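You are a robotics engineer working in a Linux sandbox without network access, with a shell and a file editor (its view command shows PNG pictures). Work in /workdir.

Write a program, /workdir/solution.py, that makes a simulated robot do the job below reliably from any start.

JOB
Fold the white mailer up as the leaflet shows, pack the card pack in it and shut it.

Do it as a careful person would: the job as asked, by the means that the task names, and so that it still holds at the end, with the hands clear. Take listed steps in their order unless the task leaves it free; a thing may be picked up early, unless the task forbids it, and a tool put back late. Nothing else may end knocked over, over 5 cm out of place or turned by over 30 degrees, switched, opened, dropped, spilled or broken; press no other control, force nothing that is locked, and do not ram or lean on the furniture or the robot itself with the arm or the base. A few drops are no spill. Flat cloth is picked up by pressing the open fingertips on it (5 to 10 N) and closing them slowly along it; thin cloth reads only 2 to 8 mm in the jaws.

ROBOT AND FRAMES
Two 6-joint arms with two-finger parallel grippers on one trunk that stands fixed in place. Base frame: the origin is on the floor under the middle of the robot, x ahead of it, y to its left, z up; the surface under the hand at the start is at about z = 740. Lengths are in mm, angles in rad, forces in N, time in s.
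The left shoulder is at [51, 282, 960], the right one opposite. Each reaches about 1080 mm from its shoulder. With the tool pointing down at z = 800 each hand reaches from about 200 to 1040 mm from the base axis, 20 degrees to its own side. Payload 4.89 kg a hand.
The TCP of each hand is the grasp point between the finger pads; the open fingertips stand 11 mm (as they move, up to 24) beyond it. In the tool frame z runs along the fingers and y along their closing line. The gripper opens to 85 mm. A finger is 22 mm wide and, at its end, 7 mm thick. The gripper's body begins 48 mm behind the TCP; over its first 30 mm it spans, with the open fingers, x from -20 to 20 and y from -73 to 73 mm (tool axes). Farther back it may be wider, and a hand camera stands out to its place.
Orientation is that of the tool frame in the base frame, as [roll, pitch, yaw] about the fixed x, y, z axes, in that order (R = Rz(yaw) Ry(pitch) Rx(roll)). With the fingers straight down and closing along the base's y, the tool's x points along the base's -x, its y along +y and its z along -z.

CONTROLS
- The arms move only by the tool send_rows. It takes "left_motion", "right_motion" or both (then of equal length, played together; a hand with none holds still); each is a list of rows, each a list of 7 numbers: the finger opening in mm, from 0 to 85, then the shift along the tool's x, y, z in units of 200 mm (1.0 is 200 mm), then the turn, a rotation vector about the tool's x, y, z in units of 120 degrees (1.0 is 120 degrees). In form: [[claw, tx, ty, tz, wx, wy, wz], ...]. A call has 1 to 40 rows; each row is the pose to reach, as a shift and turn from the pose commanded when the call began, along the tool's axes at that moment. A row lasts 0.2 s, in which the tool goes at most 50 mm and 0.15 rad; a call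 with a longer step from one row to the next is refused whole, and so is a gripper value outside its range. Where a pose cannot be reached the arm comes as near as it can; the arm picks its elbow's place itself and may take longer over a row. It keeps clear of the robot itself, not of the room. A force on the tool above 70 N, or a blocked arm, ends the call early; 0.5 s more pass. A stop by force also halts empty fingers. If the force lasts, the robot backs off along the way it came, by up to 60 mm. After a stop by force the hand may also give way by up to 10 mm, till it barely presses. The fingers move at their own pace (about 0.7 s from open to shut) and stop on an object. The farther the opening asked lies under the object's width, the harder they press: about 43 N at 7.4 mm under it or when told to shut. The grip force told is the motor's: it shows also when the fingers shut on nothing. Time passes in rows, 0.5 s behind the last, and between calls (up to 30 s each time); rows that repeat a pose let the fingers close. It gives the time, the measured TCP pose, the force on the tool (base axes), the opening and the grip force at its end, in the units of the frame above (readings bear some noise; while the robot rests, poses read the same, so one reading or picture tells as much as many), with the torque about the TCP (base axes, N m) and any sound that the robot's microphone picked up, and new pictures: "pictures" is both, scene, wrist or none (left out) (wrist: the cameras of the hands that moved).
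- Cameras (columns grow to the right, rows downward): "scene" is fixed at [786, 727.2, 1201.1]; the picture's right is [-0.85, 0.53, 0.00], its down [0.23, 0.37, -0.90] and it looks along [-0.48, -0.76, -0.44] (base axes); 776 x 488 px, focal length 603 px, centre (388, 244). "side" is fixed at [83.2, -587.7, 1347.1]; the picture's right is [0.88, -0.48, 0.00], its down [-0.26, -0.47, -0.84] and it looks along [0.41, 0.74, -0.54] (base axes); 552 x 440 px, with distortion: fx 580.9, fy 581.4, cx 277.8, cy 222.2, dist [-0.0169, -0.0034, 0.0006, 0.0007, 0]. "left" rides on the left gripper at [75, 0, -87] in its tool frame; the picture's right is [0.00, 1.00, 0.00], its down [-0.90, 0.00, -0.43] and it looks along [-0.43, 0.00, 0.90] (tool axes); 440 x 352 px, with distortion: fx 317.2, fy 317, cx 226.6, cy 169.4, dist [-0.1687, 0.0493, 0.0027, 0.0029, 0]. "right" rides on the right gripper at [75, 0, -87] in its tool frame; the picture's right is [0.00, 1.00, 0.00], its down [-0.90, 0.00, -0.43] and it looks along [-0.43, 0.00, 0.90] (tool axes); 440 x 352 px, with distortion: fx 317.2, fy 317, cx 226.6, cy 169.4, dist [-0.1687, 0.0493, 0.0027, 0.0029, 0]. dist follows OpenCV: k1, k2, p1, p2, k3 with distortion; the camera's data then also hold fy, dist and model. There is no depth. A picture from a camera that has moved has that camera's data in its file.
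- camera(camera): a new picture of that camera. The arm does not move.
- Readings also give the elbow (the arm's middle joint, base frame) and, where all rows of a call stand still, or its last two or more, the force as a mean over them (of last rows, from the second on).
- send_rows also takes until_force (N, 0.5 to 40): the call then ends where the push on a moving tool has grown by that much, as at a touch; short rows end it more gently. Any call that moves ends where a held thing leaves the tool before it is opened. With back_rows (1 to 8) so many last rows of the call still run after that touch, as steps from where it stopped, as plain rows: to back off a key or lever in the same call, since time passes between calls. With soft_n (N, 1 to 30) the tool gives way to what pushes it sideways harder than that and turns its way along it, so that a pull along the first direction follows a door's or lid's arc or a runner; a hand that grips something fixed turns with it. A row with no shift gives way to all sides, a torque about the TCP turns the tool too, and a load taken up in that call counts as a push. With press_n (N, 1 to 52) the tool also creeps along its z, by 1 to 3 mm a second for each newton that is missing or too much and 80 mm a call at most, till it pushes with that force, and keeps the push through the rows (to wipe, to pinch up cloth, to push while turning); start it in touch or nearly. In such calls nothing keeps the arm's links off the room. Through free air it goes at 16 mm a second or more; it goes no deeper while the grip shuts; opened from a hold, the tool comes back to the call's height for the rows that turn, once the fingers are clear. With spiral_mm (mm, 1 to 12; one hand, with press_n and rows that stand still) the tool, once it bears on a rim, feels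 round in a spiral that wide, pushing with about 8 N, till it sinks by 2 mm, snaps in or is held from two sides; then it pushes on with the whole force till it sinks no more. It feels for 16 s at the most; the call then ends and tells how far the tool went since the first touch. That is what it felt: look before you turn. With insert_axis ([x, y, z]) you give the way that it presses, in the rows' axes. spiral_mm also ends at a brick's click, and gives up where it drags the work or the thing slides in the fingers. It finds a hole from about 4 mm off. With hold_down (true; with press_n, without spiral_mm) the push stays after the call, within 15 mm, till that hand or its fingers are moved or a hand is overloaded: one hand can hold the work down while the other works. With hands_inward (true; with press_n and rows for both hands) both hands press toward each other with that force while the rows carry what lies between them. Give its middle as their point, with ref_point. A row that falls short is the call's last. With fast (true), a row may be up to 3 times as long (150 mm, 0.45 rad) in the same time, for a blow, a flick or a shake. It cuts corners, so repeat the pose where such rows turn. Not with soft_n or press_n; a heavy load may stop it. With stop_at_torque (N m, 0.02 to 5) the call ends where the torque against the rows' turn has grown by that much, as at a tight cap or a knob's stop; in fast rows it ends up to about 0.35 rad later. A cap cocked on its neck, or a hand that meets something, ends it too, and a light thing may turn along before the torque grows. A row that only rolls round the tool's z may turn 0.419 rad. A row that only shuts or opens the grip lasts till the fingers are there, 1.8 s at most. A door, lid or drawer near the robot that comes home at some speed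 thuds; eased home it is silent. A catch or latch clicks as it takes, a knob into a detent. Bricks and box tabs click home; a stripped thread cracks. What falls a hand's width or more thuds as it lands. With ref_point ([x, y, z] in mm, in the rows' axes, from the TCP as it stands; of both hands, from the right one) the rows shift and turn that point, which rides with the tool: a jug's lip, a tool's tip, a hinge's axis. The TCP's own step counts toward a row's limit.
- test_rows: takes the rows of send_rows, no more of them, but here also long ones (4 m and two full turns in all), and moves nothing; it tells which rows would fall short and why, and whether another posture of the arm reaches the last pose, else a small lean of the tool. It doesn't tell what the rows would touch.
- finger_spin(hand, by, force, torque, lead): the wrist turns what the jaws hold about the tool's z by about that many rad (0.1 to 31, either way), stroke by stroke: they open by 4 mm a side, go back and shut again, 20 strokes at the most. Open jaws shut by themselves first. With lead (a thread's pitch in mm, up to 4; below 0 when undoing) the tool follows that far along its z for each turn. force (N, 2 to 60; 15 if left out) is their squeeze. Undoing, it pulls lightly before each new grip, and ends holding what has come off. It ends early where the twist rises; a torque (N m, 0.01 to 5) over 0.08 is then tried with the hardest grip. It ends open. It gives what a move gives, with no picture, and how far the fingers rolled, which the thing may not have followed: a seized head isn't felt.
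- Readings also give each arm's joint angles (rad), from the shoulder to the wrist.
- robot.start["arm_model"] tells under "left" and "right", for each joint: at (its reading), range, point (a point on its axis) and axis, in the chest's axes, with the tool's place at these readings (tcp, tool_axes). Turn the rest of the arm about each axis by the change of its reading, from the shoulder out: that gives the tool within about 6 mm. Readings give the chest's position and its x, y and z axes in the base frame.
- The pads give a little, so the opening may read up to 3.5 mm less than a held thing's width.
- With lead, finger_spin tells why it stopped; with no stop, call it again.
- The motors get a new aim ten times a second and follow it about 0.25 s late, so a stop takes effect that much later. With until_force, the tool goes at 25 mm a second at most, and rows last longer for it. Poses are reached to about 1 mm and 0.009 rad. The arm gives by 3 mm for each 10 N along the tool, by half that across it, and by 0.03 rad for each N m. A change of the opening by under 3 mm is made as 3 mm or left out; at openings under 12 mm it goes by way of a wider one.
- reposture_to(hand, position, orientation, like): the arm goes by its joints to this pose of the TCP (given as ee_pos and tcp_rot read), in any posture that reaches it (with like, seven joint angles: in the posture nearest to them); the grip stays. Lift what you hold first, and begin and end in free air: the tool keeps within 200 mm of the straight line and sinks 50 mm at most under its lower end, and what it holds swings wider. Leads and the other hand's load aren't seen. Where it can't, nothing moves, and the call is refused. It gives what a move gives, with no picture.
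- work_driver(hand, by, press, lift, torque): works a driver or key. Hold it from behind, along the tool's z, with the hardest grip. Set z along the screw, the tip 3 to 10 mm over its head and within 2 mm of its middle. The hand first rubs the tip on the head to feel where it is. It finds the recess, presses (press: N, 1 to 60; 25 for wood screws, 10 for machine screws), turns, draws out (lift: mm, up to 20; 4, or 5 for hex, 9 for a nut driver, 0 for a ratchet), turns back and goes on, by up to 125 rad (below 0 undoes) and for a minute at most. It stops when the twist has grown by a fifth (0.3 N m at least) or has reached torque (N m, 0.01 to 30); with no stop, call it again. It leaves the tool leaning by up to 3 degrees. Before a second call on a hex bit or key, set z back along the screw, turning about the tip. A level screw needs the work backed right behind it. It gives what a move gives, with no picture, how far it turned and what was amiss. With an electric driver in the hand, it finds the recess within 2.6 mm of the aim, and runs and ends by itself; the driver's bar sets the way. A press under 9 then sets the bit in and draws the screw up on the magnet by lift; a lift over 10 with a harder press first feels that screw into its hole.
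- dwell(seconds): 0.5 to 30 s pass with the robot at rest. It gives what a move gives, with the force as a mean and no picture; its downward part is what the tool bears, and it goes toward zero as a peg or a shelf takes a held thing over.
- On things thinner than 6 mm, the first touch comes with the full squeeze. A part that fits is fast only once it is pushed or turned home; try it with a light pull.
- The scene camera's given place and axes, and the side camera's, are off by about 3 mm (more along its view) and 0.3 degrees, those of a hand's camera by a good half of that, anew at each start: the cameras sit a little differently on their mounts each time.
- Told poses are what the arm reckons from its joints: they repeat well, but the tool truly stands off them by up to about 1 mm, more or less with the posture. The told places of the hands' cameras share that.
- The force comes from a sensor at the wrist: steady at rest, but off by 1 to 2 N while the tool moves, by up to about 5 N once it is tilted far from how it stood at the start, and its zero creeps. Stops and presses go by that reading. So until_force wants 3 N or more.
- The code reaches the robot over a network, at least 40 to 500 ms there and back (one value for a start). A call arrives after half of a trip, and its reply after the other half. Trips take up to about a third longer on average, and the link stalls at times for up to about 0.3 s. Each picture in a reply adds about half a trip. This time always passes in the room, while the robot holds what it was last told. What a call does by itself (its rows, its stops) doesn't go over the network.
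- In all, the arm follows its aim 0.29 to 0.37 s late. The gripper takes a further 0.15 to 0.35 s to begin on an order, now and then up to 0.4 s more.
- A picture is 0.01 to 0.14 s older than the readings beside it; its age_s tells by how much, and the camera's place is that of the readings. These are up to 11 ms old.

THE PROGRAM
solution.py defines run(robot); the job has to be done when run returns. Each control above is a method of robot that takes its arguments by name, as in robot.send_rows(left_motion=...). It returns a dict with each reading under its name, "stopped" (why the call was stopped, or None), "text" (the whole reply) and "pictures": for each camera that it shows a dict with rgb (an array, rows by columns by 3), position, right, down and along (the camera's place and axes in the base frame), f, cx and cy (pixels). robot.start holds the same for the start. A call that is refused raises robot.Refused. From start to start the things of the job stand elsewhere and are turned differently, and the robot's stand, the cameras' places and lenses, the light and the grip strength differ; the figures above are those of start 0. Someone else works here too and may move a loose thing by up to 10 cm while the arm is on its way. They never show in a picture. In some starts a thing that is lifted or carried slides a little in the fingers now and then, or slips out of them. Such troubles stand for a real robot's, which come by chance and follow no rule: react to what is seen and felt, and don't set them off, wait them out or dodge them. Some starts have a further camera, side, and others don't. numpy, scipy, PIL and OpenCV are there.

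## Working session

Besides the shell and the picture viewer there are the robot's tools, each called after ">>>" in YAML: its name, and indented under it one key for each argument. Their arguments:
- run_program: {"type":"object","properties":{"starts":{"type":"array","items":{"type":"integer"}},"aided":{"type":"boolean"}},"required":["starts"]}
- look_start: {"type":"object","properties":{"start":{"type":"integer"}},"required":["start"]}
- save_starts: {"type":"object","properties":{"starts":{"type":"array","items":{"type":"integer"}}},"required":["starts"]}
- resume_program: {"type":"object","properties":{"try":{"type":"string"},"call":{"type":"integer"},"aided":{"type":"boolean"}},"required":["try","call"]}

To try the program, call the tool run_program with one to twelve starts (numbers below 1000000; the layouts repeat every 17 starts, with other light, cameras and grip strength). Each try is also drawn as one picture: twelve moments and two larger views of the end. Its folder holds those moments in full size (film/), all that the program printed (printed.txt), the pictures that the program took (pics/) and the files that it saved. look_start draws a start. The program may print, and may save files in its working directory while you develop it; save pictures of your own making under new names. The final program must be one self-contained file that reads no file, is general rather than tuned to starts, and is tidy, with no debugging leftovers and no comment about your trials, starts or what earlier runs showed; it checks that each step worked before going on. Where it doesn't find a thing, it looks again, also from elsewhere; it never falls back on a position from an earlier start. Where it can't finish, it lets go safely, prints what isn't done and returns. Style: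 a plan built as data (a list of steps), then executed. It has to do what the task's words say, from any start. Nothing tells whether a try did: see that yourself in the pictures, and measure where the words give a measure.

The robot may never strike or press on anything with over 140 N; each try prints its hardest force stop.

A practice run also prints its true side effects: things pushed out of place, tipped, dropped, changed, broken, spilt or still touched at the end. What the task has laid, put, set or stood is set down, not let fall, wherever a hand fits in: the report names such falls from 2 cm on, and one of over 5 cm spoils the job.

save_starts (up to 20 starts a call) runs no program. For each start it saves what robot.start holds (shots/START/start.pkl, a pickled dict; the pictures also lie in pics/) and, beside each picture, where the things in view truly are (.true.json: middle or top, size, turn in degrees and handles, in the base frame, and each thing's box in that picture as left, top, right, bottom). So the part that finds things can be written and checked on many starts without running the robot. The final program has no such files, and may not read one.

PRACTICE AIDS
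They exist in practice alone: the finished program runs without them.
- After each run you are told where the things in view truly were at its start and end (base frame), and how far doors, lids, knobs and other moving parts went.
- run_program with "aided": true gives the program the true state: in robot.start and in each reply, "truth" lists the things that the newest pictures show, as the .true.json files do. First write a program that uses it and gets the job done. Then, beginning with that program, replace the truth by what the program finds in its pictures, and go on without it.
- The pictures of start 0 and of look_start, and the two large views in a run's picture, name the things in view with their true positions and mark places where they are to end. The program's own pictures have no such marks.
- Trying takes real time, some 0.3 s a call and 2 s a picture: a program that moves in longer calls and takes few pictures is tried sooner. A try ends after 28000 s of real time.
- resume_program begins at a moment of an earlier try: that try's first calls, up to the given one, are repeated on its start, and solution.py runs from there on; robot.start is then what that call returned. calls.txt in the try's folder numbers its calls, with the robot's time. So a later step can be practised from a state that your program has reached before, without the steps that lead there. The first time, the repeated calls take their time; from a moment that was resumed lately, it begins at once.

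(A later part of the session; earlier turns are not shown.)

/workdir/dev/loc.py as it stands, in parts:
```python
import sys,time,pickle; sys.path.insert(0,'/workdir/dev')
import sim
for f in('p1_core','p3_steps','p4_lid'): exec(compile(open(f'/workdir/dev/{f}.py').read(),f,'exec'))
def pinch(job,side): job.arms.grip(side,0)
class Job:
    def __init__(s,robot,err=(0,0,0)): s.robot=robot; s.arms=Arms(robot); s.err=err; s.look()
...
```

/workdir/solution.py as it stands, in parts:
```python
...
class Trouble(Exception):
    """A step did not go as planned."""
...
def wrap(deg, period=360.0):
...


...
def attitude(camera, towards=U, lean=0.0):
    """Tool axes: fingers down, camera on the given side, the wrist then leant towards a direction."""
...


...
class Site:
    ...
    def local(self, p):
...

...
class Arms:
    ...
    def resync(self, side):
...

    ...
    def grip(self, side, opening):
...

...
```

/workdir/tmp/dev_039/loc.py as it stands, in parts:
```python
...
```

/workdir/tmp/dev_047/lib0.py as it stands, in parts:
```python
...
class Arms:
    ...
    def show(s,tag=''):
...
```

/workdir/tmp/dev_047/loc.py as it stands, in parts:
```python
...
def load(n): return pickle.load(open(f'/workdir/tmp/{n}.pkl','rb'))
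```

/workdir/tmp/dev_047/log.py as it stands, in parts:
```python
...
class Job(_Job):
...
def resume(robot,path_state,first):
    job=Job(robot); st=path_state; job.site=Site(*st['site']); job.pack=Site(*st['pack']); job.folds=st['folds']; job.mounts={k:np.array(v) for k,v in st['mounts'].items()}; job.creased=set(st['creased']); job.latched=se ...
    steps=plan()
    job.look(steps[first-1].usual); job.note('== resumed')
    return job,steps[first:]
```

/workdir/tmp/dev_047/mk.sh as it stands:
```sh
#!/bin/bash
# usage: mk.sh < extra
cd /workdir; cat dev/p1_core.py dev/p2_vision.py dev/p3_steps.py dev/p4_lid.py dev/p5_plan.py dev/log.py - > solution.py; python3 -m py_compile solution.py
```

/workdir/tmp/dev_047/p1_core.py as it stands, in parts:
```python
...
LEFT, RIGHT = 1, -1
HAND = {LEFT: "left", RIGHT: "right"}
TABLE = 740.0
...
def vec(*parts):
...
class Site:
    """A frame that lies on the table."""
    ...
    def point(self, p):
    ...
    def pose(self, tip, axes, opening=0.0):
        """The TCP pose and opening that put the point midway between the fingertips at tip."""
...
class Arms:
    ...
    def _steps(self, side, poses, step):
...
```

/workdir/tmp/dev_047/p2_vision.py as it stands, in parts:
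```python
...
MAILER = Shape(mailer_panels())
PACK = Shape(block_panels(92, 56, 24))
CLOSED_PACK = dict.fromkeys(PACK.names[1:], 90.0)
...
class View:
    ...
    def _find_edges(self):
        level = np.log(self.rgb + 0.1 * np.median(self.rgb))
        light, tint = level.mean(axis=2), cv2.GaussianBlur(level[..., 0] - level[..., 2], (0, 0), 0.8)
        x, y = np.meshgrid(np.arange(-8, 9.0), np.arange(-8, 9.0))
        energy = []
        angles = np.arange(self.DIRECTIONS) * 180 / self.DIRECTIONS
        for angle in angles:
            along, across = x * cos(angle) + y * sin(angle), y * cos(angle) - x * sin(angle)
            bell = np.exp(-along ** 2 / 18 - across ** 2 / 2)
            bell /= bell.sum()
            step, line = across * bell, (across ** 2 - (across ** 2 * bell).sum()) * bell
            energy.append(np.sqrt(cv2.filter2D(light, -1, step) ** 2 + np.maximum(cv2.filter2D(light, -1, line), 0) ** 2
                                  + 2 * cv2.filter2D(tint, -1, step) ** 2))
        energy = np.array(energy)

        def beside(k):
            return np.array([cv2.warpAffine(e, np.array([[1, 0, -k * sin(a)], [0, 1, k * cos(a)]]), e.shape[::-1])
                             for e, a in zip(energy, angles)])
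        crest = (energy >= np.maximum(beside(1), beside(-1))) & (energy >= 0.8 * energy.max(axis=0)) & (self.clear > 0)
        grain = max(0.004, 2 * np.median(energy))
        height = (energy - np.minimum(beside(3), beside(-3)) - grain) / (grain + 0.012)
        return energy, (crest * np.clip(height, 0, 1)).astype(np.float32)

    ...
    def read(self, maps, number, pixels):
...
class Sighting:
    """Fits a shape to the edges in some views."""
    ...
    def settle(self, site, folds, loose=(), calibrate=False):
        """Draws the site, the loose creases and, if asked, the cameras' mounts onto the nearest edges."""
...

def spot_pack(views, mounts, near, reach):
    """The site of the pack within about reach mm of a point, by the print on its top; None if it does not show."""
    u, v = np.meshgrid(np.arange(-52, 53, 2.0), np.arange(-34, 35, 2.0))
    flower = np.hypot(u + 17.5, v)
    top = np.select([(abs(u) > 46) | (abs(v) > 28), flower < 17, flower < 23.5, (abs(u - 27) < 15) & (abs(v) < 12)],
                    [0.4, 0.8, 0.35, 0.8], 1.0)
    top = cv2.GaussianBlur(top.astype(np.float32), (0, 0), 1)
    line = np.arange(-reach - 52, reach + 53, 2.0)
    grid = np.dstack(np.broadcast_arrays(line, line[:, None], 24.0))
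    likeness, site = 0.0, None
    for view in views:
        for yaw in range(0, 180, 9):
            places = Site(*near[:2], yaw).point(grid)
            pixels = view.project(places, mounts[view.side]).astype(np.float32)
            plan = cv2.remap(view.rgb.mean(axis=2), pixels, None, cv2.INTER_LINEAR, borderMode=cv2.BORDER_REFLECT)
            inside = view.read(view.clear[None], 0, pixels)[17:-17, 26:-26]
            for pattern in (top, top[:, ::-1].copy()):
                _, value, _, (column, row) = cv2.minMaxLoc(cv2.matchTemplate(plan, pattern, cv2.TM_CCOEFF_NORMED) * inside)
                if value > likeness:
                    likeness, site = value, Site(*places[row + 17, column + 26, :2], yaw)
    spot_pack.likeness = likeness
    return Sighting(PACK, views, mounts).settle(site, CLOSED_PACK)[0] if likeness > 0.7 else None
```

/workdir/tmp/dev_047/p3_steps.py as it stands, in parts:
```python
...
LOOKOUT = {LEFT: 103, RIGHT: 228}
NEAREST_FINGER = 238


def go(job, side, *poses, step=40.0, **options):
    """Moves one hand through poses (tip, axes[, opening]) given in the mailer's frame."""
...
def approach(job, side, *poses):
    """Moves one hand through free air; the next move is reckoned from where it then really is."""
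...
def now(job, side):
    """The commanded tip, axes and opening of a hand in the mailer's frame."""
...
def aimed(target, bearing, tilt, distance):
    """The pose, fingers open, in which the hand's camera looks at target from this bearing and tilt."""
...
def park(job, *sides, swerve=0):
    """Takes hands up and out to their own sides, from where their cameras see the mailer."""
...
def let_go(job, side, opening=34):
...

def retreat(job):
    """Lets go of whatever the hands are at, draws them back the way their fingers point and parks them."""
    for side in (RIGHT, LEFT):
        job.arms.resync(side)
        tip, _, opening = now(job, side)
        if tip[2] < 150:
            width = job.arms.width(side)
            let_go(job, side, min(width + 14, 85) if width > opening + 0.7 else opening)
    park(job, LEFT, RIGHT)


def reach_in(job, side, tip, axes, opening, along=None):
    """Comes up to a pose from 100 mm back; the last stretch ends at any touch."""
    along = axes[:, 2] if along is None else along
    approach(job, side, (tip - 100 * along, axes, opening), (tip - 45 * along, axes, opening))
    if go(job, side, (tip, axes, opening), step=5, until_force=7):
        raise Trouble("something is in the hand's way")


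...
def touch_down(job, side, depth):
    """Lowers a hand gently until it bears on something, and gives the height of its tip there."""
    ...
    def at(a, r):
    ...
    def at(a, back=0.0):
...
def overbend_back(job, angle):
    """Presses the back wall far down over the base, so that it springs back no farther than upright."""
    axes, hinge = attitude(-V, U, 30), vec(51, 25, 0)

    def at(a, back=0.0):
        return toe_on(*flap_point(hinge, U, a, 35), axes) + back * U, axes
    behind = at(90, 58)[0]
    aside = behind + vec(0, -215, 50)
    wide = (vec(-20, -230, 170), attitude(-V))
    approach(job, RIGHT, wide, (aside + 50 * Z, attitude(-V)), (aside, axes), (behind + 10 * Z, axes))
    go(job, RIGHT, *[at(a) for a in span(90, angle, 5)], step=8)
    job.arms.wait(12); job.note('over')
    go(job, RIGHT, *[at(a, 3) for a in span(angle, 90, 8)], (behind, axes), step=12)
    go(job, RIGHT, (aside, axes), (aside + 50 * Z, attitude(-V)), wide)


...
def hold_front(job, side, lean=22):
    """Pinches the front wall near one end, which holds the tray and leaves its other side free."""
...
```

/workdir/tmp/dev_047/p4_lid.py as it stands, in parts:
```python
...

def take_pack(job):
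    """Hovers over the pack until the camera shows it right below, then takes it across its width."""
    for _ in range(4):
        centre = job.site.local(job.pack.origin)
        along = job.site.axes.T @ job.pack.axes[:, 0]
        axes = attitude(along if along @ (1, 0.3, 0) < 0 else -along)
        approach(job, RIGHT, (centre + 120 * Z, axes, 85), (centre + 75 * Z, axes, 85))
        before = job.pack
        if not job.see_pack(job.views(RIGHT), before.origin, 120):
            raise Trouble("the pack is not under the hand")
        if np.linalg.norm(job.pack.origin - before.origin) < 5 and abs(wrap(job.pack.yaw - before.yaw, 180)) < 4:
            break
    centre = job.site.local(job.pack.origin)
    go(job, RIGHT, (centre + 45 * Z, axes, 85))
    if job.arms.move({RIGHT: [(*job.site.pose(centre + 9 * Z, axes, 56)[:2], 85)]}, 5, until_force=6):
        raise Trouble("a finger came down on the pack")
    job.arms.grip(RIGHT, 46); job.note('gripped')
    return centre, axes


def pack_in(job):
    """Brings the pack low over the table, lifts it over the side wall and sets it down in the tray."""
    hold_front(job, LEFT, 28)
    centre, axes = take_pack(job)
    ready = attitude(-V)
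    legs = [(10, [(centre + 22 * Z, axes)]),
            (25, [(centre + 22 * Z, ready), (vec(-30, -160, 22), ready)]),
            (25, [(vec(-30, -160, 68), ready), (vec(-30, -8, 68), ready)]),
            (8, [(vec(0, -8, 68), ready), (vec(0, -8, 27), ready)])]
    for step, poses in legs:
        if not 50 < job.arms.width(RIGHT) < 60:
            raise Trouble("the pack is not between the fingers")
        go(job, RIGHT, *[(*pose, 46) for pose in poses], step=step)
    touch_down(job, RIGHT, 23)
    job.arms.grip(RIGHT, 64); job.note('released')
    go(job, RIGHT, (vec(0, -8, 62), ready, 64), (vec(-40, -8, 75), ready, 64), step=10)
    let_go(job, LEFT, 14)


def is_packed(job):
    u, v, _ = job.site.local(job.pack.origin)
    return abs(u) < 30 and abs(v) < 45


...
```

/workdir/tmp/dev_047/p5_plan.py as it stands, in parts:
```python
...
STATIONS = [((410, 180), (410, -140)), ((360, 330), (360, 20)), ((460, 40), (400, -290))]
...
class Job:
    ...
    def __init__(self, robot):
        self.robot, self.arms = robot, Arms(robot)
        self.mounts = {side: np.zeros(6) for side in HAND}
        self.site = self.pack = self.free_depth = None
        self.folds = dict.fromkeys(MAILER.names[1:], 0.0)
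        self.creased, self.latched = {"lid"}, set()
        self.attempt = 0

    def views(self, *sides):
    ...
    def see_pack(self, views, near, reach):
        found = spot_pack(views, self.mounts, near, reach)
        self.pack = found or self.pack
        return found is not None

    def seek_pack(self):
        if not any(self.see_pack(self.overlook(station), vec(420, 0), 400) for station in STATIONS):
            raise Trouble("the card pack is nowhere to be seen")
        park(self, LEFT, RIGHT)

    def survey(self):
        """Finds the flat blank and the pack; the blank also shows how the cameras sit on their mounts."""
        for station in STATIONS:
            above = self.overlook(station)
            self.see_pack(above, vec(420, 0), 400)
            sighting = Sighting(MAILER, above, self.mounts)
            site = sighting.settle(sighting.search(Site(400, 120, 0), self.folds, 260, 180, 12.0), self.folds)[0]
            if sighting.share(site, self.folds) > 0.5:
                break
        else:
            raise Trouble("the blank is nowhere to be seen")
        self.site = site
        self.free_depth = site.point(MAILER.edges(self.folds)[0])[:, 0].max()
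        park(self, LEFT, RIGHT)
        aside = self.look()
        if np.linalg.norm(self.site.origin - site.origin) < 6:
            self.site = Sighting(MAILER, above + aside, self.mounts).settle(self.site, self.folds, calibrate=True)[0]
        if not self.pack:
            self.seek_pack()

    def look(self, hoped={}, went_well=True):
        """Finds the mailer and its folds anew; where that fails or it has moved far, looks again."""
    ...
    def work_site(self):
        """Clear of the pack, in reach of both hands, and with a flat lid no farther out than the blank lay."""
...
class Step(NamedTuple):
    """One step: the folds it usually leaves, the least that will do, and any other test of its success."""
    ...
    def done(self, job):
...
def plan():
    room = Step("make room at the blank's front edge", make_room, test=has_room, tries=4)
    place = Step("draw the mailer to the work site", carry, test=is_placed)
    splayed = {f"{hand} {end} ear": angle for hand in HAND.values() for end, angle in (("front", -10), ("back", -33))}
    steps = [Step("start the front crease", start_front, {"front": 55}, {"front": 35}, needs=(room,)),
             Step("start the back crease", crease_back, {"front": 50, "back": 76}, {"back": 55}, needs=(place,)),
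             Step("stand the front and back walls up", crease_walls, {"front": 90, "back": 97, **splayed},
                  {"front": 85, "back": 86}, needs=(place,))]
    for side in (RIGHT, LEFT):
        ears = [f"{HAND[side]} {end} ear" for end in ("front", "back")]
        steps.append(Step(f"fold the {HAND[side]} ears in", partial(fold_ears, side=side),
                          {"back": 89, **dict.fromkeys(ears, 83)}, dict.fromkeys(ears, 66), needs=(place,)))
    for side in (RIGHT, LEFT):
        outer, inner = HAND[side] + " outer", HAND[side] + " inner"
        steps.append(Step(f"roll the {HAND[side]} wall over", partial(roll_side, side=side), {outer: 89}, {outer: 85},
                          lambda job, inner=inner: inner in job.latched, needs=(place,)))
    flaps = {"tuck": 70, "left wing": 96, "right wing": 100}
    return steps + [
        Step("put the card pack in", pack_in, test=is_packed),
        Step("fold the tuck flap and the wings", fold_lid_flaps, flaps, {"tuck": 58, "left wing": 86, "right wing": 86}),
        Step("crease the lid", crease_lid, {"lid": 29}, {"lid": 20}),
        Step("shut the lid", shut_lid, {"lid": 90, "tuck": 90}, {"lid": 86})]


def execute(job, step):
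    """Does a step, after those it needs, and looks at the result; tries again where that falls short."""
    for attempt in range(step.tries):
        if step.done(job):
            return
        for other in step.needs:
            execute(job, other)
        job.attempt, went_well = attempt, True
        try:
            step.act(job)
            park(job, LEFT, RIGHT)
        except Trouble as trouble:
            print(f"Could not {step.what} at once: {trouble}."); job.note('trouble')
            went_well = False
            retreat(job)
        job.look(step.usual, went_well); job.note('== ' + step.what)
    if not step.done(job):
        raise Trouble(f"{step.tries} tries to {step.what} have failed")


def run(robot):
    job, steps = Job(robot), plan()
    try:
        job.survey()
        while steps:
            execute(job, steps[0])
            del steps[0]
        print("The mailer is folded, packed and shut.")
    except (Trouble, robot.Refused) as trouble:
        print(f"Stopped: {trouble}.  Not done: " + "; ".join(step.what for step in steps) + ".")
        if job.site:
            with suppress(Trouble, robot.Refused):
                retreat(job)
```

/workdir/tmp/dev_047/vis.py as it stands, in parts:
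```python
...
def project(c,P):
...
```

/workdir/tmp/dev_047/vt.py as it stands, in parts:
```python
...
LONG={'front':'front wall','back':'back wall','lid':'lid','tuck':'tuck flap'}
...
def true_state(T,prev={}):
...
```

View /workdir/tmp/a.png

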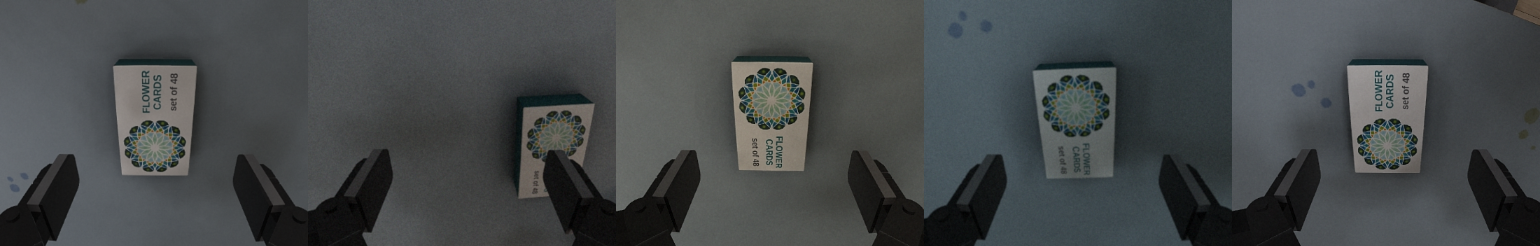

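```bash
cd /workdir; tail -1 runs/047_start10/log.txt; tail -8 runs/047_start10/calls.txt | cut -c1-400; python3 - <<'E'
import pickle,numpy as np
d=pickle.load(open('/workdir/shots/10/start.pkl','rb')); m=d['arm_model']['right']
print(m.keys() if isinstance(m,dict) else type(m))
import pprint; pprint.pprint(m,width=200,compact=True)
E
grep -n "def \|class " dev/loc.py | head -20; ls tmp/*.py
```

```text
[10 c72 t181] trouble err[-0.3 -0.9] 0 F[-2 -4 34][-1 -1 1] w[62.0, 0.0] right hand out of reach, approached as far as the arm can: row 20 (row 20: joint 3 at its end (1 is at the shoulder); sh
69 174.7 s send_rows
70 174.8 s camera
71 181.0 s send_rows
72 181.0 s camera
73 181.9 s send_rows
74 182.8 s send_rows
75 183.6 s send_rows
76 184.5 s send_rows
dict_keys(['at', 'range', 'point', 'axis', 'slides', 'tcp', 'tool_axes'])
{'at': [0.59079, 0.48276, 0.0, 1.21248, 1.69681, 1.57097, 0.58992],
 'axis': [[0.0, 0.0, 1.0], [-0.557, 0.8305, 0.0], [0.0, 0.0, 0.0], [-0.557, 0.8305, 0.0], [0.557, -0.8305, 0.0], [-0.8305, -0.557, -0.0015], [0.0013, 0.0008, -1.0]],
 'point': [[60.0, -420.0, 0.0], [-16.9, -305.4, 0.0], [-16.9, -305.4, 0.0], [220.0, -304.3, 376.4], [543.0, -87.6, 327.8], [472.3, 17.8, 327.8], [555.4, 73.6, 227.9]],
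 'range': [[-2.96706, 2.96706], [-1.65806, 1.95477], [0.0, 0.0], [0.03491, 2.86234], [-1.15192, 4.76475], [-2.96706, 2.96706], [-3.05433, 3.05433]],
 'slides': [False, False, False, False, False, False, False],
 'tcp': [555.6, 73.7, 85.9],
 'tool_axes': [[-1.0, -0.0009, -0.0013], [-0.0009, 1.0, 0.0008], [0.0013, 0.0008, -1.0]]}
4:def pinch(job,side): job.arms.grip(side,0)
5:class Job:
6:    def __init__(s,robot,err=(0,0,0)): s.robot=robot; s.arms=Arms(robot); s.err=err; s.look()
7:    def note(s,t):
9:    def confirm(s,side): pass
10:    def drift(s,side): pass
11:    def work_site(s): return Site(345,150,0)
12:    def look(s):
14:def do(job,f,*a,save=None,trace=40):
20:def load(n): return pickle.load(open(f'/workdir/tmp/{n}.pkl','rb'))
tmp/t1.py
tmp/t2.py
tmp/t3.py
tmp/t4.py
tmp/t5.py
tmp/x.py
```

```bash
cd /workdir; cat > dev/reach.py <<'E'
import pickle,sys
src=''.join(open(f'/workdir/dev/{f}.py').read() for f in('p1_core','p2_vision','p3_steps','p4_lid','p5_plan')); exec(src)
ST=pickle.load(open('/workdir/shots/10/start.pkl','rb'))
class Arm:
    def __init__(s,name):
        m=ST['arm_model'][name]; k=[0,1,3,4,5,6]; s.at=np.array(m['at'])[k]; s.rng=np.array(m['range'])[k]; s.p=np.array(m['point'])[k]+ST['chest position']; s.a=np.array(m['axis'])[k]; s.tcp=np.array(m['tcp'])+ST['chest position']; s.R=np.array(m['tool_axes']).T; s.q=s.at.copy()
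    def fk(s,q):
        R=np.eye(3); t=np.zeros(3); A=[];P=[]
        for i in range(6):
            A.append(R@s.a[i]); P.append(R@s.p[i]+t); r=cv2.Rodrigues(s.a[i]*(q[i]-s.at[i]))[0]; t=t+R@(s.p[i]-r@s.p[i]); R=R@r
        p=R@s.tcp+t; A=np.array(A); return p,R@s.R,np.vstack([np.cross(A,p-np.array(P)).T,300*A.T]),np.array(P)
    def ik(s,p,R):
        for _ in range(12):
            a,b,J,_=s.fk(s.q); e=np.r_[p-a,300*Rotation.from_matrix(R@b.T).as_rotvec()]
            if np.linalg.norm(e)<.3: break
            s.q=np.clip(s.q+np.clip(np.linalg.solve(J.T@J+9*np.eye(6),J.T@e),-.3,.3),s.rng[:,0],s.rng[:,1])
        return np.linalg.norm(e)
class FakeArms(Arms):
    def __init__(s):
        s.arm={h:Arm(HAND[h]) for h in HAND}; s.aim={h:(*s.arm[h].fk(s.arm[h].q)[:2],85) for h in HAND}; s.heard='click'; s.bad={}; s.margin={}
    def measured(s,h): return s.aim[h][:2]
    def width(s,h): return 56 if s.aim[h][2]==46 else max(2,s.aim[h][2])
    def force(s,h): return vec(-50,0,50)
    def wait(s,t): pass
    def press(s,h,n): p,R,o=s.aim[h]; s.aim[h]=(p-6*Z,R,o)
    def move(s,ways,step=40,**o):
        if o.get('until_force')==4: h,=ways; p,R,w=ways[h][0]; s.aim[h]=((p+s.aim[h][0])/2,R,w); return True
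        s.heard='click'
        for h,poses in ways.items():
            for p,R,w in s._steps(h,poses,40):
                A=s.arm[h]; e=A.ik(p,R); m=np.minimum(A.q-A.rng[:,0],A.rng[:,1]-A.q); k=HAND[h][0]+str(m.argmin()+1)
                if e>2: s.bad[k]=max(s.bad.get(k,0),round(e))
                elif m.min()<.3: s.margin[k]=min(s.margin.get(k,9),round(float(m.min()),2))
            s.aim[h]=poses[-1]
        return False
class FJ(Job):
    def __init__(s,x,y,yaw=0):
        s.arms=FakeArms(); s.site=Site(x,y,yaw); s.folds=dict.fromkeys(MAILER.names[1:],0.); s.attempt=0; s.pack=Site(420,-120,30); s.latched=set(); s.free_depth=600
    def note(s,t): pass
    def confirm(s,h): pass
    def views(s,*a): pass
    def see_pack(s,*a): return True
def check(x,y,yaw=0,first=2,last=11,pack=None):
    j=FJ(x,y,yaw); out=[]
    if pack: j.pack=Site(*pack)
    j.arms.move({h:[Site(0,0,0).pose(*aimed(vec(*at,0),180,0,440))] for h,at in zip(HAND,STATIONS[0])}); park(j,LEFT,RIGHT)
    for i,st in enumerate(plan()):
        if first<=i<last:
            j.arms.bad={}; j.arms.margin={}; st.act(j); park(j,LEFT,RIGHT)
            if j.arms.bad or j.arms.margin: out.append(f"{i}:"+','.join([f'{k}!{v}' for k,v in j.arms.bad.items()]+[f'{k}~{v}' for k,v in j.arms.margin.items() if k not in j.arms.bad]))
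        j.folds.update(st.usual)
    return ' '.join(out)
if __name__=='__main__':
    for x in(400,414,426,440):
        for y in(100,140,200,223,234,260): print(x,y,check(x,y))
E
time python3 dev/reach.py
```

```text
400 100 2:l3~0.26 3:l3~0.24,r3~0.15 4:l3~0.04 5:l3~0.19,r3~0.26 6:l3~0.21 7:l3~0.19
400 140 2:l3~0.28 3:l3~0.18,r3~0.2 4:l3~0.05 5:l3~0.15 6:l3~0.24 7:l3~0.15
400 200 3:l3~0.13 4:l3~0.1 5:l3~0.11 6:l3~0.25 7:l3~0.11
400 223 3:l3~0.12 4:l3~0.12 5:l3~0.11 6:l3~0.25 7:l3~0.11
400 234 3:l3~0.11 4:l3~0.14 5:l3~0.11 6:l3~0.25 7:l3~0.11
400 260 2:r3!273 3:l3~0.11 4:l3~0.17 5:l3~0.11 6:l3~0.25 7:l3~0.11
414 100 2:l3~0.3 3:l3~0.27,r3~0.18 4:l3~0.08 5:l3~0.23,r3~0.29 6:l3~0.24 7:l3~0.23
414 140 3:l3~0.22,r3~0.24 4:l3~0.09 5:l3~0.18 6:l3~0.27 7:l3~0.19
414 200 3:l3~0.17 4:l3~0.13 5:l3~0.15 6:l3~0.28 7:l3~0.15
414 223 3:l3~0.16 4:l3~0.16 5:l3~0.15 6:l3~0.29 7:l3~0.15
414 234 2:r3~0.18 3:l3~0.15 4:l3~0.17 5:l3~0.15 6:l3~0.29 7:l3~0.15
414 260 2:r3!301 3:l3~0.15 4:l3~0.2 5:l3~0.15 6:l3~0.29 7:l3~0.15
426 100 3:l3~0.3,r3~0.21 4:l3~0.11 5:l3~0.25 6:l3~0.27 7:l3~0.26
426 140 3:l3~0.25,r3~0.26 4:l3~0.12 5:l3~0.22 6:l3~0.3 7:l3~0.22
426 200 3:l3~0.2 4:l3~0.16 5:l3~0.18 7:l3~0.18
426 223 2:r3~0.17 3:l3~0.19 4:l3~0.18 5:l3~0.18 7:l3~0.18
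426 234 2:r3!88 3:l3~0.18 4:l3~0.2 5:l3~0.18 7:l3~0.18
426 260 2:r3!64 3:l3~0.18 4:l3~0.23 5:l3~0.18 7:l3~0.18
440 100 3:r3~0.25 4:l3~0.15 5:l3~0.29 7:l3~0.29
440 140 3:l3~0.28,r3~0.3 4:l3~0.16 5:l3~0.25 7:l3~0.26
440 200 2:r3~0.29 3:l3~0.24 4:l3~0.2 5:l3~0.22 7:l3~0.22
440 223 2:r3!267 3:l3~0.22 4:l3~0.22 5:l3~0.22 7:l3~0.22
440 234 2:r3!172 3:l3~0.22 4:l3~0.23 5:l3~0.22 7:l3~0.22
440 260 2:r3!945,r2!907,r6!554,r4!436 3:r4!61,r6!270,l3~0.22 4:r4!61,l3~0.26 5:r4!750,r6!754,r3!356,l3~0.22 6:r4!61 7:r4!338,r6!30,r3!252,l3~0.22 8:r4!421,r6!674,r3!394 9:r4!443,r3!416 10:r4!347,r3!438,r2!247
real	0m16.696s
user	0m16.360s
sys	0m0.082s
```

```bash
cd /workdir; sed -i 's/axes, hinge = attitude(-V, U, 30), vec(51, 25, 0)/axes, hinge = turn(U, 14) @ attitude(-V, U, 30), vec(51, 25, 0)/' dev/p3_steps.py; python3 - <<'E'
import sys; sys.path.insert(0,'/workdir/dev')
from reach import *
for x,y,yaw in((426,110,0),(426,234,0),(438,260,0),(426,280,0),(438,280,-5),(438,280,5),(414,280,5),(414,110,-5),(414,110,5)): print(x,y,yaw,check(x,y,yaw))
E
cat > dev/evalv.py <<'E'
import sys; sys.path.insert(0,'/workdir/dev')
import vt
from vt import *
def load(r):
    out=[]; tf={}
    for f in sorted(glob.glob(r+'/d*.pkl')):
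        d=pickle.load(open(f,'rb'))
        if 'white mailer' not in d['truth']: continue
        ts,tf=true_state(d['truth'],tf)
        if len(d['pics'])==2: out.append((d,ts,dict(tf)))
    return out
def ev(pat,every=2):
    R=[]
    for r in sorted(glob.glob('/workdir/runs/'+pat)):
        D=load(r); mounts={s:np.zeros(6) for s in HAND}; flat=dict.fromkeys(MAILER.names[1:],0.)
        S=Sighting(MAILER,views(D[0][0])+views(D[1][0]),mounts); s,_=S.settle(D[1][1],flat); s,_=S.settle(s,flat,calibrate=True); E=[np.r_[(s.origin-D[1][1].origin)[:2],s.yaw-D[1][1].yaw]]
        for d,ts,tf in D[3::every]:
            st=d['state'] if 'state' in d else None; f={**(st['folds'] if st else tf),**{n:tf[n] for n in tf if LONG[n] in d['truth']}}
            s,_=Sighting(MAILER,views(d),mounts).settle(ts,f,['front','back','lid','tuck']); E.append(np.r_[(s.origin-ts.origin)[:2],s.yaw-ts.yaw])
        E=np.array(E); R.append(np.r_[E[0],E[1:].mean(0),E[1:].std(0),mounts[1][2],mounts[-1][2]]); print(r[-11:],R[-1].round(1))
    R=np.array(R); print('mean',R.mean(0).round(2),'\nrms',np.sqrt((R**2).mean(0)).round(2))
if __name__=='__main__': ev(sys.argv[1])
E
python3 dev/evalv.py '04[57]*'; cp dev/p2_vision.py tmp/p2_a.py; python3 - <<'E'
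s=open('/workdir/dev/p2_vision.py').read()
s=s.replace('''        level = np.log(self.rgb + 0.1 * np.median(self.rgb))
        light, tint = level.mean(axis=2), cv2.GaussianBlur(level[..., 0] - level[..., 2], (0, 0), 0.8)
''','''        level = self.rgb + 0.1 * np.median(self.rgb)
        light, tint = level.mean(axis=2), cv2.GaussianBlur(np.log(level[..., 0] / level[..., 2]), (0, 0), 0.8)
        around = cv2.GaussianBlur(light, (0, 0), 6)
''').replace('''np.sqrt(cv2.filter2D(light, -1, step) ** 2 + np.maximum(cv2.filter2D(light, -1, line), 0) ** 2
                                  + 2 * cv2.filter2D(tint, -1, step) ** 2))''','''np.hypot(np.hypot(cv2.filter2D(light, -1, step), cv2.filter2D(light, -1, line).clip(0)) / around,
                                   1.4 * cv2.filter2D(tint, -1, step)))''')
open('/workdir/dev/p2_vision.py','w').write(s)
E
python3 dev/evalv.py '04[57]*'
```

```text
426 110 0 3:l3~0.28,r3~0.22 4:l3~0.11 5:l3~0.24 6:l3~0.28 7:l3~0.25
426 234 0 3:l3~0.18 4:l3~0.2 5:l3~0.18 7:l3~0.18
438 260 0 3:l3~0.21 4:l3~0.26 5:l3~0.21 7:l3~0.21
426 280 0 2:r3~0.24 3:l3~0.18 4:l3~0.26 5:l3~0.18 7:l3~0.19
438 280 -5 3:l3~0.25 5:l3~0.25 7:l3~0.26
438 280 5 2:r3!447 3:l3~0.18 4:l3~0.21 5:l3~0.18 7:l3~0.17
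414 280 5 2:r3!138 3:l3~0.11 4:l3~0.16 5:l3~0.11 6:l3~0.25 7:l3~0.11
414 110 -5 3:l3~0.28,r3~0.13 4:l3~0.16 5:l3~0.25,r3~0.23 7:l3~0.25
414 110 5 2:l3~0.22 3:l3~0.23,r3~0.27 4:l3~0.0 5:l3~0.18 6:l3~0.17 7:l3~0.18
045_start14 [-0.7 -0.7 -0.3 -0.7 -0.6 -0.2  0.5  0.2  0.1  5.8 -2.1]
/045_start3 [-1.9  0.3 -0.1 -1.8  0.2 -0.1  0.3  0.1  0.1  4.4  3.6]
/047_start1 [-0.1 -0.3 -0.3  0.  -0.1 -0.2  0.3  0.2  0.1  2.6  6.1]
047_start10 [-0.6 -1.  -0.1 -0.3 -1.2 -0.1  0.2  0.1  0.   5.3  5.2]
/047_start4 [-1.2 -2.  -0.3 -1.5 -2.2 -0.2  0.3  0.1  0.1  5.6  3. ]
/047_start5 [ 0.6 -1.1 -0.1  0.6 -1.  -0.1  0.4  0.2  0.1  4.   1.6]
/047_start7 [ 0.3  0.6 -0.2  0.1  0.7 -0.3  0.4  0.2  0.1  2.6  6.4]
/047_start9 [-1.1  0.5 -0.1 -1.3  0.5 -0.2  0.2  0.2  0.1  4.1  1.9]
mean [-0.59 -0.45 -0.17 -0.6  -0.47 -0.18  0.31  0.16  0.09  4.29  3.22] 
rms [0.98 0.98 0.19 1.   1.04 0.19 0.33 0.16 0.1  4.45 4.16]
045_start14 [-0.7 -0.7 -0.3 -0.6 -0.6 -0.2  0.5  0.2  0.1  5.7 -2.2]
/045_start3 [-1.9  0.4 -0.1 -1.7  0.2 -0.1  0.3  0.1  0.1  4.3  3.5]
/047_start1 [-0.1 -0.3 -0.3  0.  -0.2 -0.2  0.3  0.2  0.1  2.5  6.1]
047_start10 [-0.6 -1.  -0.1 -0.3 -1.2 -0.1  0.2  0.1  0.   5.1  5.2]
/047_start4 [-1.2 -2.  -0.3 -1.4 -2.2 -0.2  0.3  0.1  0.1  5.5  3. ]
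/047_start5 [ 0.6 -1.1 -0.1  0.6 -1.  -0.1  0.4  0.2  0.1  3.9  1.6]
/047_start7 [ 0.3  0.6 -0.2  0.2  0.7 -0.3  0.4  0.2  0.1  2.6  6.2]
/047_start9 [-1.1  0.5 -0.1 -1.3  0.5 -0.2  0.2  0.2  0.1  4.1  1.9]
mean [-0.58 -0.44 -0.17 -0.58 -0.47 -0.18  0.31  0.15  0.09  4.22  3.18] 
rms [0.98 0.98 0.19 0.99 1.03 0.2  0.33 0.15 0.09 4.37 4.12]
```

```bash
cd /workdir; cp tmp/p2_a.py dev/p2_vision.py; python3 - <<'E'
s=open('/workdir/dev/p2_vision.py').read()
s=s.replace('''    top = cv2.GaussianBlur(top.astype(np.float32), (0, 0), 1)
''','''    top = cv2.GaussianBlur(top.astype(np.float32), (0, 0), 1.2)
''').replace('''    for view in views:
        for yaw in range(0, 180, 9):''','''    for view in views:
        grey = cv2.GaussianBlur(view.rgb.mean(axis=2), (0, 0), 1.6 * view.focal[0] / (view.eye[2] - TABLE))
        for yaw in range(0, 180, 9):''').replace("cv2.remap(view.rgb.mean(axis=2),","cv2.remap(grey,").replace("[0.4, 0.8, 0.35, 0.8], 1.0)","[0.42, 0.78, 0.48, 0.8], 1.0)")
open('/workdir/dev/p2_vision.py','w').write(s)
E
cat > dev/evalp.py <<'E'
import sys; sys.path.insert(0,'/workdir/dev')
from vt import *
for r in sorted(glob.glob('/workdir/runs/'+sys.argv[1])):
    L=[]; T=None
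    fs=sorted(glob.glob(r+'/d*_view.pkl'))
    for i,f in enumerate(fs):
        d=pickle.load(open(f,'rb')); st=d['state']; T=d['truth'].get('card pack',T)
        hover=list(d['pics'])==['right'] and d['pics']['right']['position'][2]<960
        if hover or (len(d['pics'])==2 and (i<2 or i%3==0 or i>len(fs)-4)):
            p=spot_pack(views(d),st['mounts'],st['pack'] if hover else (420,0),120 if hover else 400)
            L.append(('H' if hover else '')+f"{spot_pack.likeness:.2f}"+(f"({np.linalg.norm(p.origin[:2]-T['centre'][:2]):.0f})" if p and T else ''))
    print(r[-8:],*L)
E
python3 dev/evalp.py '047*'
```

```text
7_start1 0.87(3) 0.83(5) 0.82(2) 0.78(3) 0.79(4) H0.81(1) 0.89(0) 0.87(1) 0.64 0.57
_start10 0.92(2) 0.84(2) 0.84(3) 0.84(2) 0.85(2)
7_start4 0.91(3) 0.82(11) 0.81(4) 0.81(4) 0.65 H0.50 H0.82(2) 0.88(3) 0.67 0.55
7_start5 0.86(1) 0.81(3) 0.80(2) 0.81(1) 0.80(2) 0.80(2) H0.82(0) H0.81(0) H0.81(0) 0.80(2)
7_start7 0.85(2) 0.77(8) 0.78(6) 0.77(5) 0.77(6) 0.77(5) H0.75(2) H0.74(2) H0.75(2) 0.78(6)
7_start9 0.84(3) 0.78(6) 0.77(5) 0.76(4) 0.61 0.58 H0.79(2) H0.79(2) H0.79(2) 0.56
```

```bash
cd /workdir; cat > tmp/t1.py <<'E'
import sys; sys.path.insert(0,'/workdir/dev')
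from vt import *
C=[]
for r in sorted(glob.glob('/workdir/runs/047*')):
    T=None; fs=sorted(glob.glob(r+'/d*_view.pkl'))
    for i,f in enumerate(fs):
        d=pickle.load(open(f,'rb')); T=d['truth'].get('card pack',T)
        hover=list(d['pics'])==['right'] and d['pics']['right']['position'][2]<960
        if hover or (len(d['pics'])==2 and (i<2 or i%8==0 or i>len(fs)-2)): C.append((hover,views(d),T,d['state']['mounts'],f[-24:]))
A=[]
u,v=np.meshgrid(np.arange(-52,53,2.),np.arange(-34,35,2.))
for h,vs,T,m,f in C:
    if h and T:
        s=Sighting(PACK,vs,m).settle(Site(*T['centre'][:2],T['yaw']),CLOSED_PACK)[0]; g=cv2.GaussianBlur(vs[0].rgb.mean(2),(0,0),1.5)
        a=cv2.remap(g,vs[0].project(s.point(np.dstack([u,v,0*u+24])),m[-1]).astype(np.float32),None,1); A.append(a/np.percentile(a,90))
A=np.median(A,0); r=np.hypot(u+17.5,v); print([ (k,A[(abs(r-k)<1)].mean().round(2).item()) for k in range(1,27,2)]); print(A[:,33:47].mean(1).round(2)); print(A[12:22].mean(0)[28:].round(2))
def test(mu,mv,blur,out):
    u,v=np.meshgrid(np.arange(-mu,mu+1,2.),np.arange(-mv,mv+1,2.)); fl=np.hypot(u+17.5,v)
    top=np.select([(abs(u)>46)|(abs(v)>28),fl<23.5,(abs(u-27)<15)&(abs(v)<15)],[out,np.interp(fl,[0,13,20],[.9,.75,.45]),.83],1.0); top=cv2.GaussianBlur(top.astype(np.float32),(0,0),1.0)
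    res=[]
    for h,vs,T,m,f in C:
        near,reach=(T['centre'],120) if h else ((420,0),400); line=np.arange(-reach-52,reach+53,2.); grid=np.dstack(np.broadcast_arrays(line,line[:,None],24.)); tr=fa=0
        for view in vs:
            grey=cv2.GaussianBlur(view.rgb.mean(2),(0,0),blur*view.focal[0]/(view.eye[2]-TABLE))
            for yaw in range(0,180,9):
                pl=Site(*near[:2],yaw).point(grid); px=view.project(pl,m[view.side]).astype(np.float32); plan=cv2.remap(grey,px,None,1,borderMode=cv2.BORDER_REFLECT); a,b=mv//2,mu//2
                ins=view.read(view.clear[None],0,px)[a:-a,b:-b]; dist=np.linalg.norm(pl[a:-a,b:-b,:2]-T['centre'][:2],axis=2) if T else ins*0+999
                for p in(top,top[:,::-1].copy()):
                    M=cv2.matchTemplate(plan,p,cv2.TM_CCOEFF_NORMED)*ins; tr=max(tr,(M*(dist<15)).max()); fa=max(fa,(M*(dist>40)).max())
        res.append((tr,fa))
    res=np.array(res); print((mu,mv,blur,out),'true',np.sort(res[:,0]).round(2)[:16],'false',np.sort(res[:,1]).round(2)[-4:])
for a in((52,34,1.6,.42),(48,30,1.6,.45),(44,26,1.6,.45),(46,28,1.6,.55)): test(*a)
E
time python3 tmp/t1.py
```

```text
[(1, 0.9599999785423279), (3, 0.9399999976158142), (5, 0.8500000238418579), (7, 0.8100000023841858), (9, 0.8299999833106995), (11, 0.8399999737739563), (13, 0.8199999928474426), (15, 0.7300000190734863), (17, 0.6200000047683716), (19, 0.550000011920929), (21, 0.49000000953674316), (23, 0.6000000238418579), (25, 0.9200000166893005)]
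[0.58 0.56 0.54 0.65 0.95 0.97 0.97 0.97 0.97 0.93 0.74 0.74 0.91 0.96
 0.96 0.8  0.73 0.74 0.93 0.77 0.69 0.73 0.92 0.94 0.94 0.94 0.95 0.94
 0.95 0.95 0.91 0.53 0.43 0.49 0.52]
[0.52 0.87 0.97 0.95 0.89 0.86 0.82 0.87 0.83 0.81 0.82 0.8  0.79 0.78
 0.81 0.81 0.82 0.81 0.88 0.94 0.85 0.59 0.52 0.54 0.56]
(52, 34, 1.6, 0.42) true [0.23 0.39 0.43 0.44 0.58 0.61 0.74 0.75 0.75 0.75 0.75 0.75 0.76 0.76
 0.77 0.78] false [0.59 0.59 0.6  0.6 ]
(48, 30, 1.6, 0.45) true [0.06 0.35 0.38 0.4  0.42 0.45 0.49 0.5  0.5  0.5  0.5  0.53 0.53 0.55
 0.56 0.56] false [0.58 0.58 0.58 0.59]
(44, 26, 1.6, 0.45) true [0.04 0.37 0.42 0.42 0.49 0.49 0.59 0.6  0.6  0.6  0.61 0.61 0.61 0.66
 0.67 0.7 ] false [0.66 0.66 0.66 0.67]
(46, 28, 1.6, 0.55) true [0.   0.35 0.36 0.37 0.37 0.38 0.38 0.38 0.39 0.39 0.4  0.42 0.45 0.46
 0.46 0.47] false [0.65 0.65 0.65 0.66]
real	1m40.727s
user	1m43.359s
sys	0m2.403s
```

```bash
cd /workdir; python3 - <<'E'
s=open('/workdir/dev/p2_vision.py').read()
s=s[:s.index("def spot_pack(")]+'''def pack_print():
    """The brightness of the pack's top and of the table round it, 2 mm a pixel."""
    u, v = np.meshgrid(np.arange(-51, 52, 2.0), np.arange(-33, 34, 2.0))
    flower = np.hypot(u + 17.5, v)
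    top = np.select([(abs(u) > 46) | (abs(v) > 28), flower < 23.5, (abs(u - 27) < 15) & (abs(v) < 15)],
                    [0.45, np.interp(flower, [0, 13, 20], [0.9, 0.8, 0.45]), 0.83], 1.0)
    return cv2.GaussianBlur(top.astype(np.float32), (0, 0), 1.1)


def spot_pack(views, mounts, near, reach):
    """The site of the pack within about reach mm of a point, by the print on its top; None if it does not show."""
    top = pack_print()
    greys = [cv2.GaussianBlur(view.rgb.mean(axis=2), (0, 0), 1.6 * view.focal[0] / (view.eye[2] - TABLE)) for view in views]

    def matches(site, reach):
        """The best likeness and its site, for each view and each way round, at this site's yaw."""
        grid = np.dstack(np.broadcast_arrays(np.arange(-reach - 51, reach + 52, 2.0),
                                             np.arange(-reach - 33, reach + 34, 2.0)[:, None], 24.0))
        for view, grey in zip(views, greys):
            pixels = view.project(site.point(grid), mounts[view.side]).astype(np.float32)
            plan = cv2.remap(grey, pixels, None, cv2.INTER_LINEAR, borderMode=cv2.BORDER_REFLECT)
            inside = view.read(view.clear[None], 0, pixels)[17:-16, 26:-25]
            for pattern in (top, top[:, ::-1].copy()):
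                _, value, _, at = cv2.minMaxLoc(cv2.matchTemplate(plan, pattern, cv2.TM_CCOEFF_NORMED) * inside)
                yield value, Site(*site.point([2 * at[0] - reach, 2 * at[1] - reach, 0])[:2], site.yaw)
    rough = max((m for yaw in range(0, 180, 6) for m in matches(Site(*near[:2], yaw), reach)), key=lambda m: m[0])[1]
    site = Sighting(PACK, views, mounts).settle(rough, CLOSED_PACK)[0]
    spot_pack.likeness = max(value for value, _ in matches(site, 4))
    return site if spot_pack.likeness > 0.7 else None
'''
open('/workdir/dev/p2_vision.py','w').write(s)
E
python3 dev/evalp.py '047*'
```

```text
7_start1 0.92(3) 0.86(5) 0.85(2) 0.84(3) 0.83(4) H0.88(1) 0.92(0) 0.90(1) 0.60 0.56
_start10 0.92(2) 0.84(2) 0.84(3) 0.86(2) 0.86(2)
7_start4 0.95(3) 0.83(11) 0.83(4) 0.83(4) 0.69 H0.53 H0.87(2) 0.91(3) 0.70(2) 0.54
7_start5 0.93(1) 0.85(3) 0.84(2) 0.85(0) 0.85(2) 0.85(2) H0.89(0) H0.89(0) H0.89(0) 0.85(2)
7_start7 0.90(2) 0.80(8) 0.81(6) 0.79(5) 0.80(6) 0.80(5) H0.83(2) H0.83(2) H0.83(2) 0.80(6)
7_start9 0.91(3) 0.81(5) 0.81(5) 0.79(5) 0.58 0.59 H0.87(2) H0.87(2) H0.88(2) 0.55
```

```bash
cd /workdir; python3 - <<'E'
s=open('dev/p4_lid.py').read()
old=s[s.index("def take_pack("):s.index("def is_packed(")]
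s=s.replace(old,'''def take_pack(job):
    """Hovers over the pack until the camera shows it right below, then takes it across its width."""
    for _ in range(4):
        before = job.pack
        centre, along = job.site.local(before.origin), job.site.axes.T @ before.axes[:, 0]
        axes = attitude(along if along @ (1, 0.3, 0) < 0 else -along)
        approach(job, RIGHT, (centre + 130 * Z, axes, 85), (centre + 75 * Z, axes, 85))
        if not job.see_pack(job.views(RIGHT), before.origin, 120):
            approach(job, RIGHT, (centre + 240 * Z, axes, 85))
            if not job.see_pack(job.views(RIGHT), before.origin, 200):
                job.pack_lost = True
                raise Trouble("the pack is not under the hand")
        elif np.linalg.norm(job.pack.origin - before.origin) < 7 and abs(wrap(job.pack.yaw - before.yaw, 180)) < 4:
            break
    else:
        raise Trouble("the pack does not stay in its place")
    centre = job.site.local(job.pack.origin)
    go(job, RIGHT, (centre + 45 * Z, axes, 85))
    if job.arms.move({RIGHT: [(*job.site.pose(centre + 9 * Z, axes, 56)[:2], 85)]}, 5, until_force=6):
        raise Trouble("a finger came down on the pack")
    job.arms.grip(RIGHT, 46); job.note('gripped')
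    bring_pack(job, axes, [centre + 22 * Z], 10)
    return centre, axes


def bring_pack(job, axes, tips, step):
    """Moves the held pack, and checks that it is still held."""
    go(job, RIGHT, *[(tip, axes, 46) for tip in tips], step=step); job.note('brought')
    if not holds_pack(job):
        job.pack_lost = True
        raise Trouble("the pack is not between the fingers")


def pack_is_aside(job):
    return job.work_site().origin[1] < FARTHEST_LEFT


def move_pack_aside(job):
    centre, axes = take_pack(job)
    bring_pack(job, axes, [centre + 22 * Z - 130 * job.site.axes[1]], 20)
    touch_down(job, RIGHT, 20)
    job.pack_lost = True
    let_go(job, RIGHT, 85)


def pack_in(job):
    """Brings the pack low over the table, lifts it over the side wall and sets it down in the tray."""
    hold_front(job, LEFT, 28)
    centre, _ = take_pack(job)
    axes = attitude(-V)
    bring_pack(job, axes, [centre + 22 * Z, vec(-30, -160, 22)], 25)
    bring_pack(job, axes, [vec(-30, -160, 68), vec(-30, -8, 68)], 25)
    bring_pack(job, axes, [vec(0, -8, 68), vec(0, -8, 27)], 8)
    touch_down(job, RIGHT, 23)
    job.arms.grip(RIGHT, 64); job.note('released')
    job.pack_lost = True
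    go(job, RIGHT, (vec(0, -8, 62), axes, 64), (vec(-40, -8, 75), axes, 64), step=10)
    let_go(job, LEFT, 14)


''')
open('dev/p4_lid.py','w').write(s)
s=open('dev/p3_steps.py').read()
old=s[s.index("def retreat("):s.index("def reach_in(")]
s=s.replace(old,'''def holds_pack(job):
    return 50 < job.arms.width(RIGHT) < 60 and job.arms.aim[RIGHT][2] < 48


def retreat(job):
    """Lets go of whatever the hands are at, draws them back the way their fingers point and parks them."""
    for side in (RIGHT, LEFT):
        job.arms.resync(side)
        tip, _, opening = now(job, side)
        with suppress(Trouble):
            if side == RIGHT and holds_pack(job):
                touch_down(job, side, tip[2])
        with suppress(Trouble):
            if tip[2] < 150:
                width = job.arms.width(side)
                let_go(job, side, min(width + 14, 85) if width > opening + 0.7 else opening)
    park(job, LEFT, RIGHT)


''').replace("NEAREST_FINGER = 238\n","NEAREST_FINGER, FARTHEST_LEFT = 238, 262\n")
open('dev/p3_steps.py','w').write(s)
s=open('dev/p5_plan.py').read()
s=s.replace("        self.attempt = 0\n","        self.pack_lost, self.attempt = True, 0\n")
s=s.replace('''        found = spot_pack(views, self.mounts, near, reach)
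        self.pack = found or self.pack
        return found is not None
''','''        found = spot_pack(views, self.mounts, near, reach)
        if found:
            self.pack, self.pack_lost = found, False
        return found is not None
''').replace('''            raise Trouble("the card pack is nowhere to be seen")
        park(self, LEFT, RIGHT)
''','''            raise Trouble("the card pack is nowhere to be seen")
''').replace('''        if not self.pack:
            self.seek_pack()
''','')
s=s.replace('''    place = Step("draw the mailer to the work site", carry, test=is_placed)
''','''    find = Step("find the card pack", Job.seek_pack, test=lambda job: not job.pack_lost, tries=1)
    aside = Step("move the card pack out of the way", move_pack_aside, test=pack_is_aside, needs=(find,))
    place = Step("draw the mailer to the work site", carry, test=is_placed, needs=(aside,))
''').replace('{"front": 35}, needs=(room,))','{"front": 35}, needs=(find, room))').replace('pack_in, test=is_packed)','pack_in, test=is_packed, needs=(find,), tries=4)')
old=s[s.index("def execute("):s.index("def run(")]
s=s.replace(old,'''def execute(job, step):
    """Does a step, after those it needs, and looks at the result; tries again where that falls short."""
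    for attempt in range(step.tries + 1):
        for other in step.needs:
            if not step.done(job):
                execute(job, other)
        if step.done(job):
            return
        if attempt == step.tries:
            raise Trouble(f"every try to {step.what} has failed")
        job.attempt, went_well = attempt, True
        try:
            step.act(job)
            park(job, LEFT, RIGHT)
        except Trouble as trouble:
            print(f"A try to {step.what} was broken off: {trouble}."); job.note('trouble')
            went_well = False
            retreat(job)
        job.look(step.usual, went_well); job.note('== ' + step.what)


''')
open('dev/p5_plan.py','w').write(s)
s=open('dev/log.py').read()
s=s.replace("l[:120]","l[:30] if 'held thing left' in l else l[:300]").replace("job.free_depth=st['free']","job.free_depth=st['free']; job.pack_lost=False")
open('dev/log.py','w').write(s)
E
dev/mk.sh </dev/null; cat > dev/names.py <<'E'
import ast,builtins
src=open('/workdir/solution.py').read(); t=ast.parse(src)
defs={n.id for n in ast.walk(t) if isinstance(n,ast.Name) and isinstance(n.ctx,ast.Store)}|{n.name for n in ast.walk(t) if isinstance(n,(ast.FunctionDef,ast.ClassDef,ast.ExceptHandler))}|{n.arg for n in ast.walk(t) if isinstance(n,ast.arg)}|{(a.asname or a.name) for n in ast.walk(t) if isinstance(n,(ast.Import,ast.ImportFrom)) for a in n.names}|set(dir(builtins))
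print('undefined',{n.id for n in ast.walk(t) if isinstance(n,ast.Name)}-defs)
E
python3 dev/names.py; python3 -c "
import sys; sys.path.insert(0,'dev')
from reach import *
for p in ((420,-120,30),(303,-202,15),(448,-260,-14),(519,-171,56),(560,-330,80),(250,-250,100),(600,-100,120)): print(p,check(426,130,0,7,8,p))"
```

```text
undefined set()
(420, -120, 30) 7:l3~0.23
(303, -202, 15) 7:l3~0.23,r3~0.22
(448, -260, -14) 7:l3~0.23
(519, -171, 56) 7:l3~0.23
(560, -330, 80) 7:l3~0.23
(250, -250, 100) 7:l3~0.23,r3~0.02
(600, -100, 120) 7:l3~0.23
```

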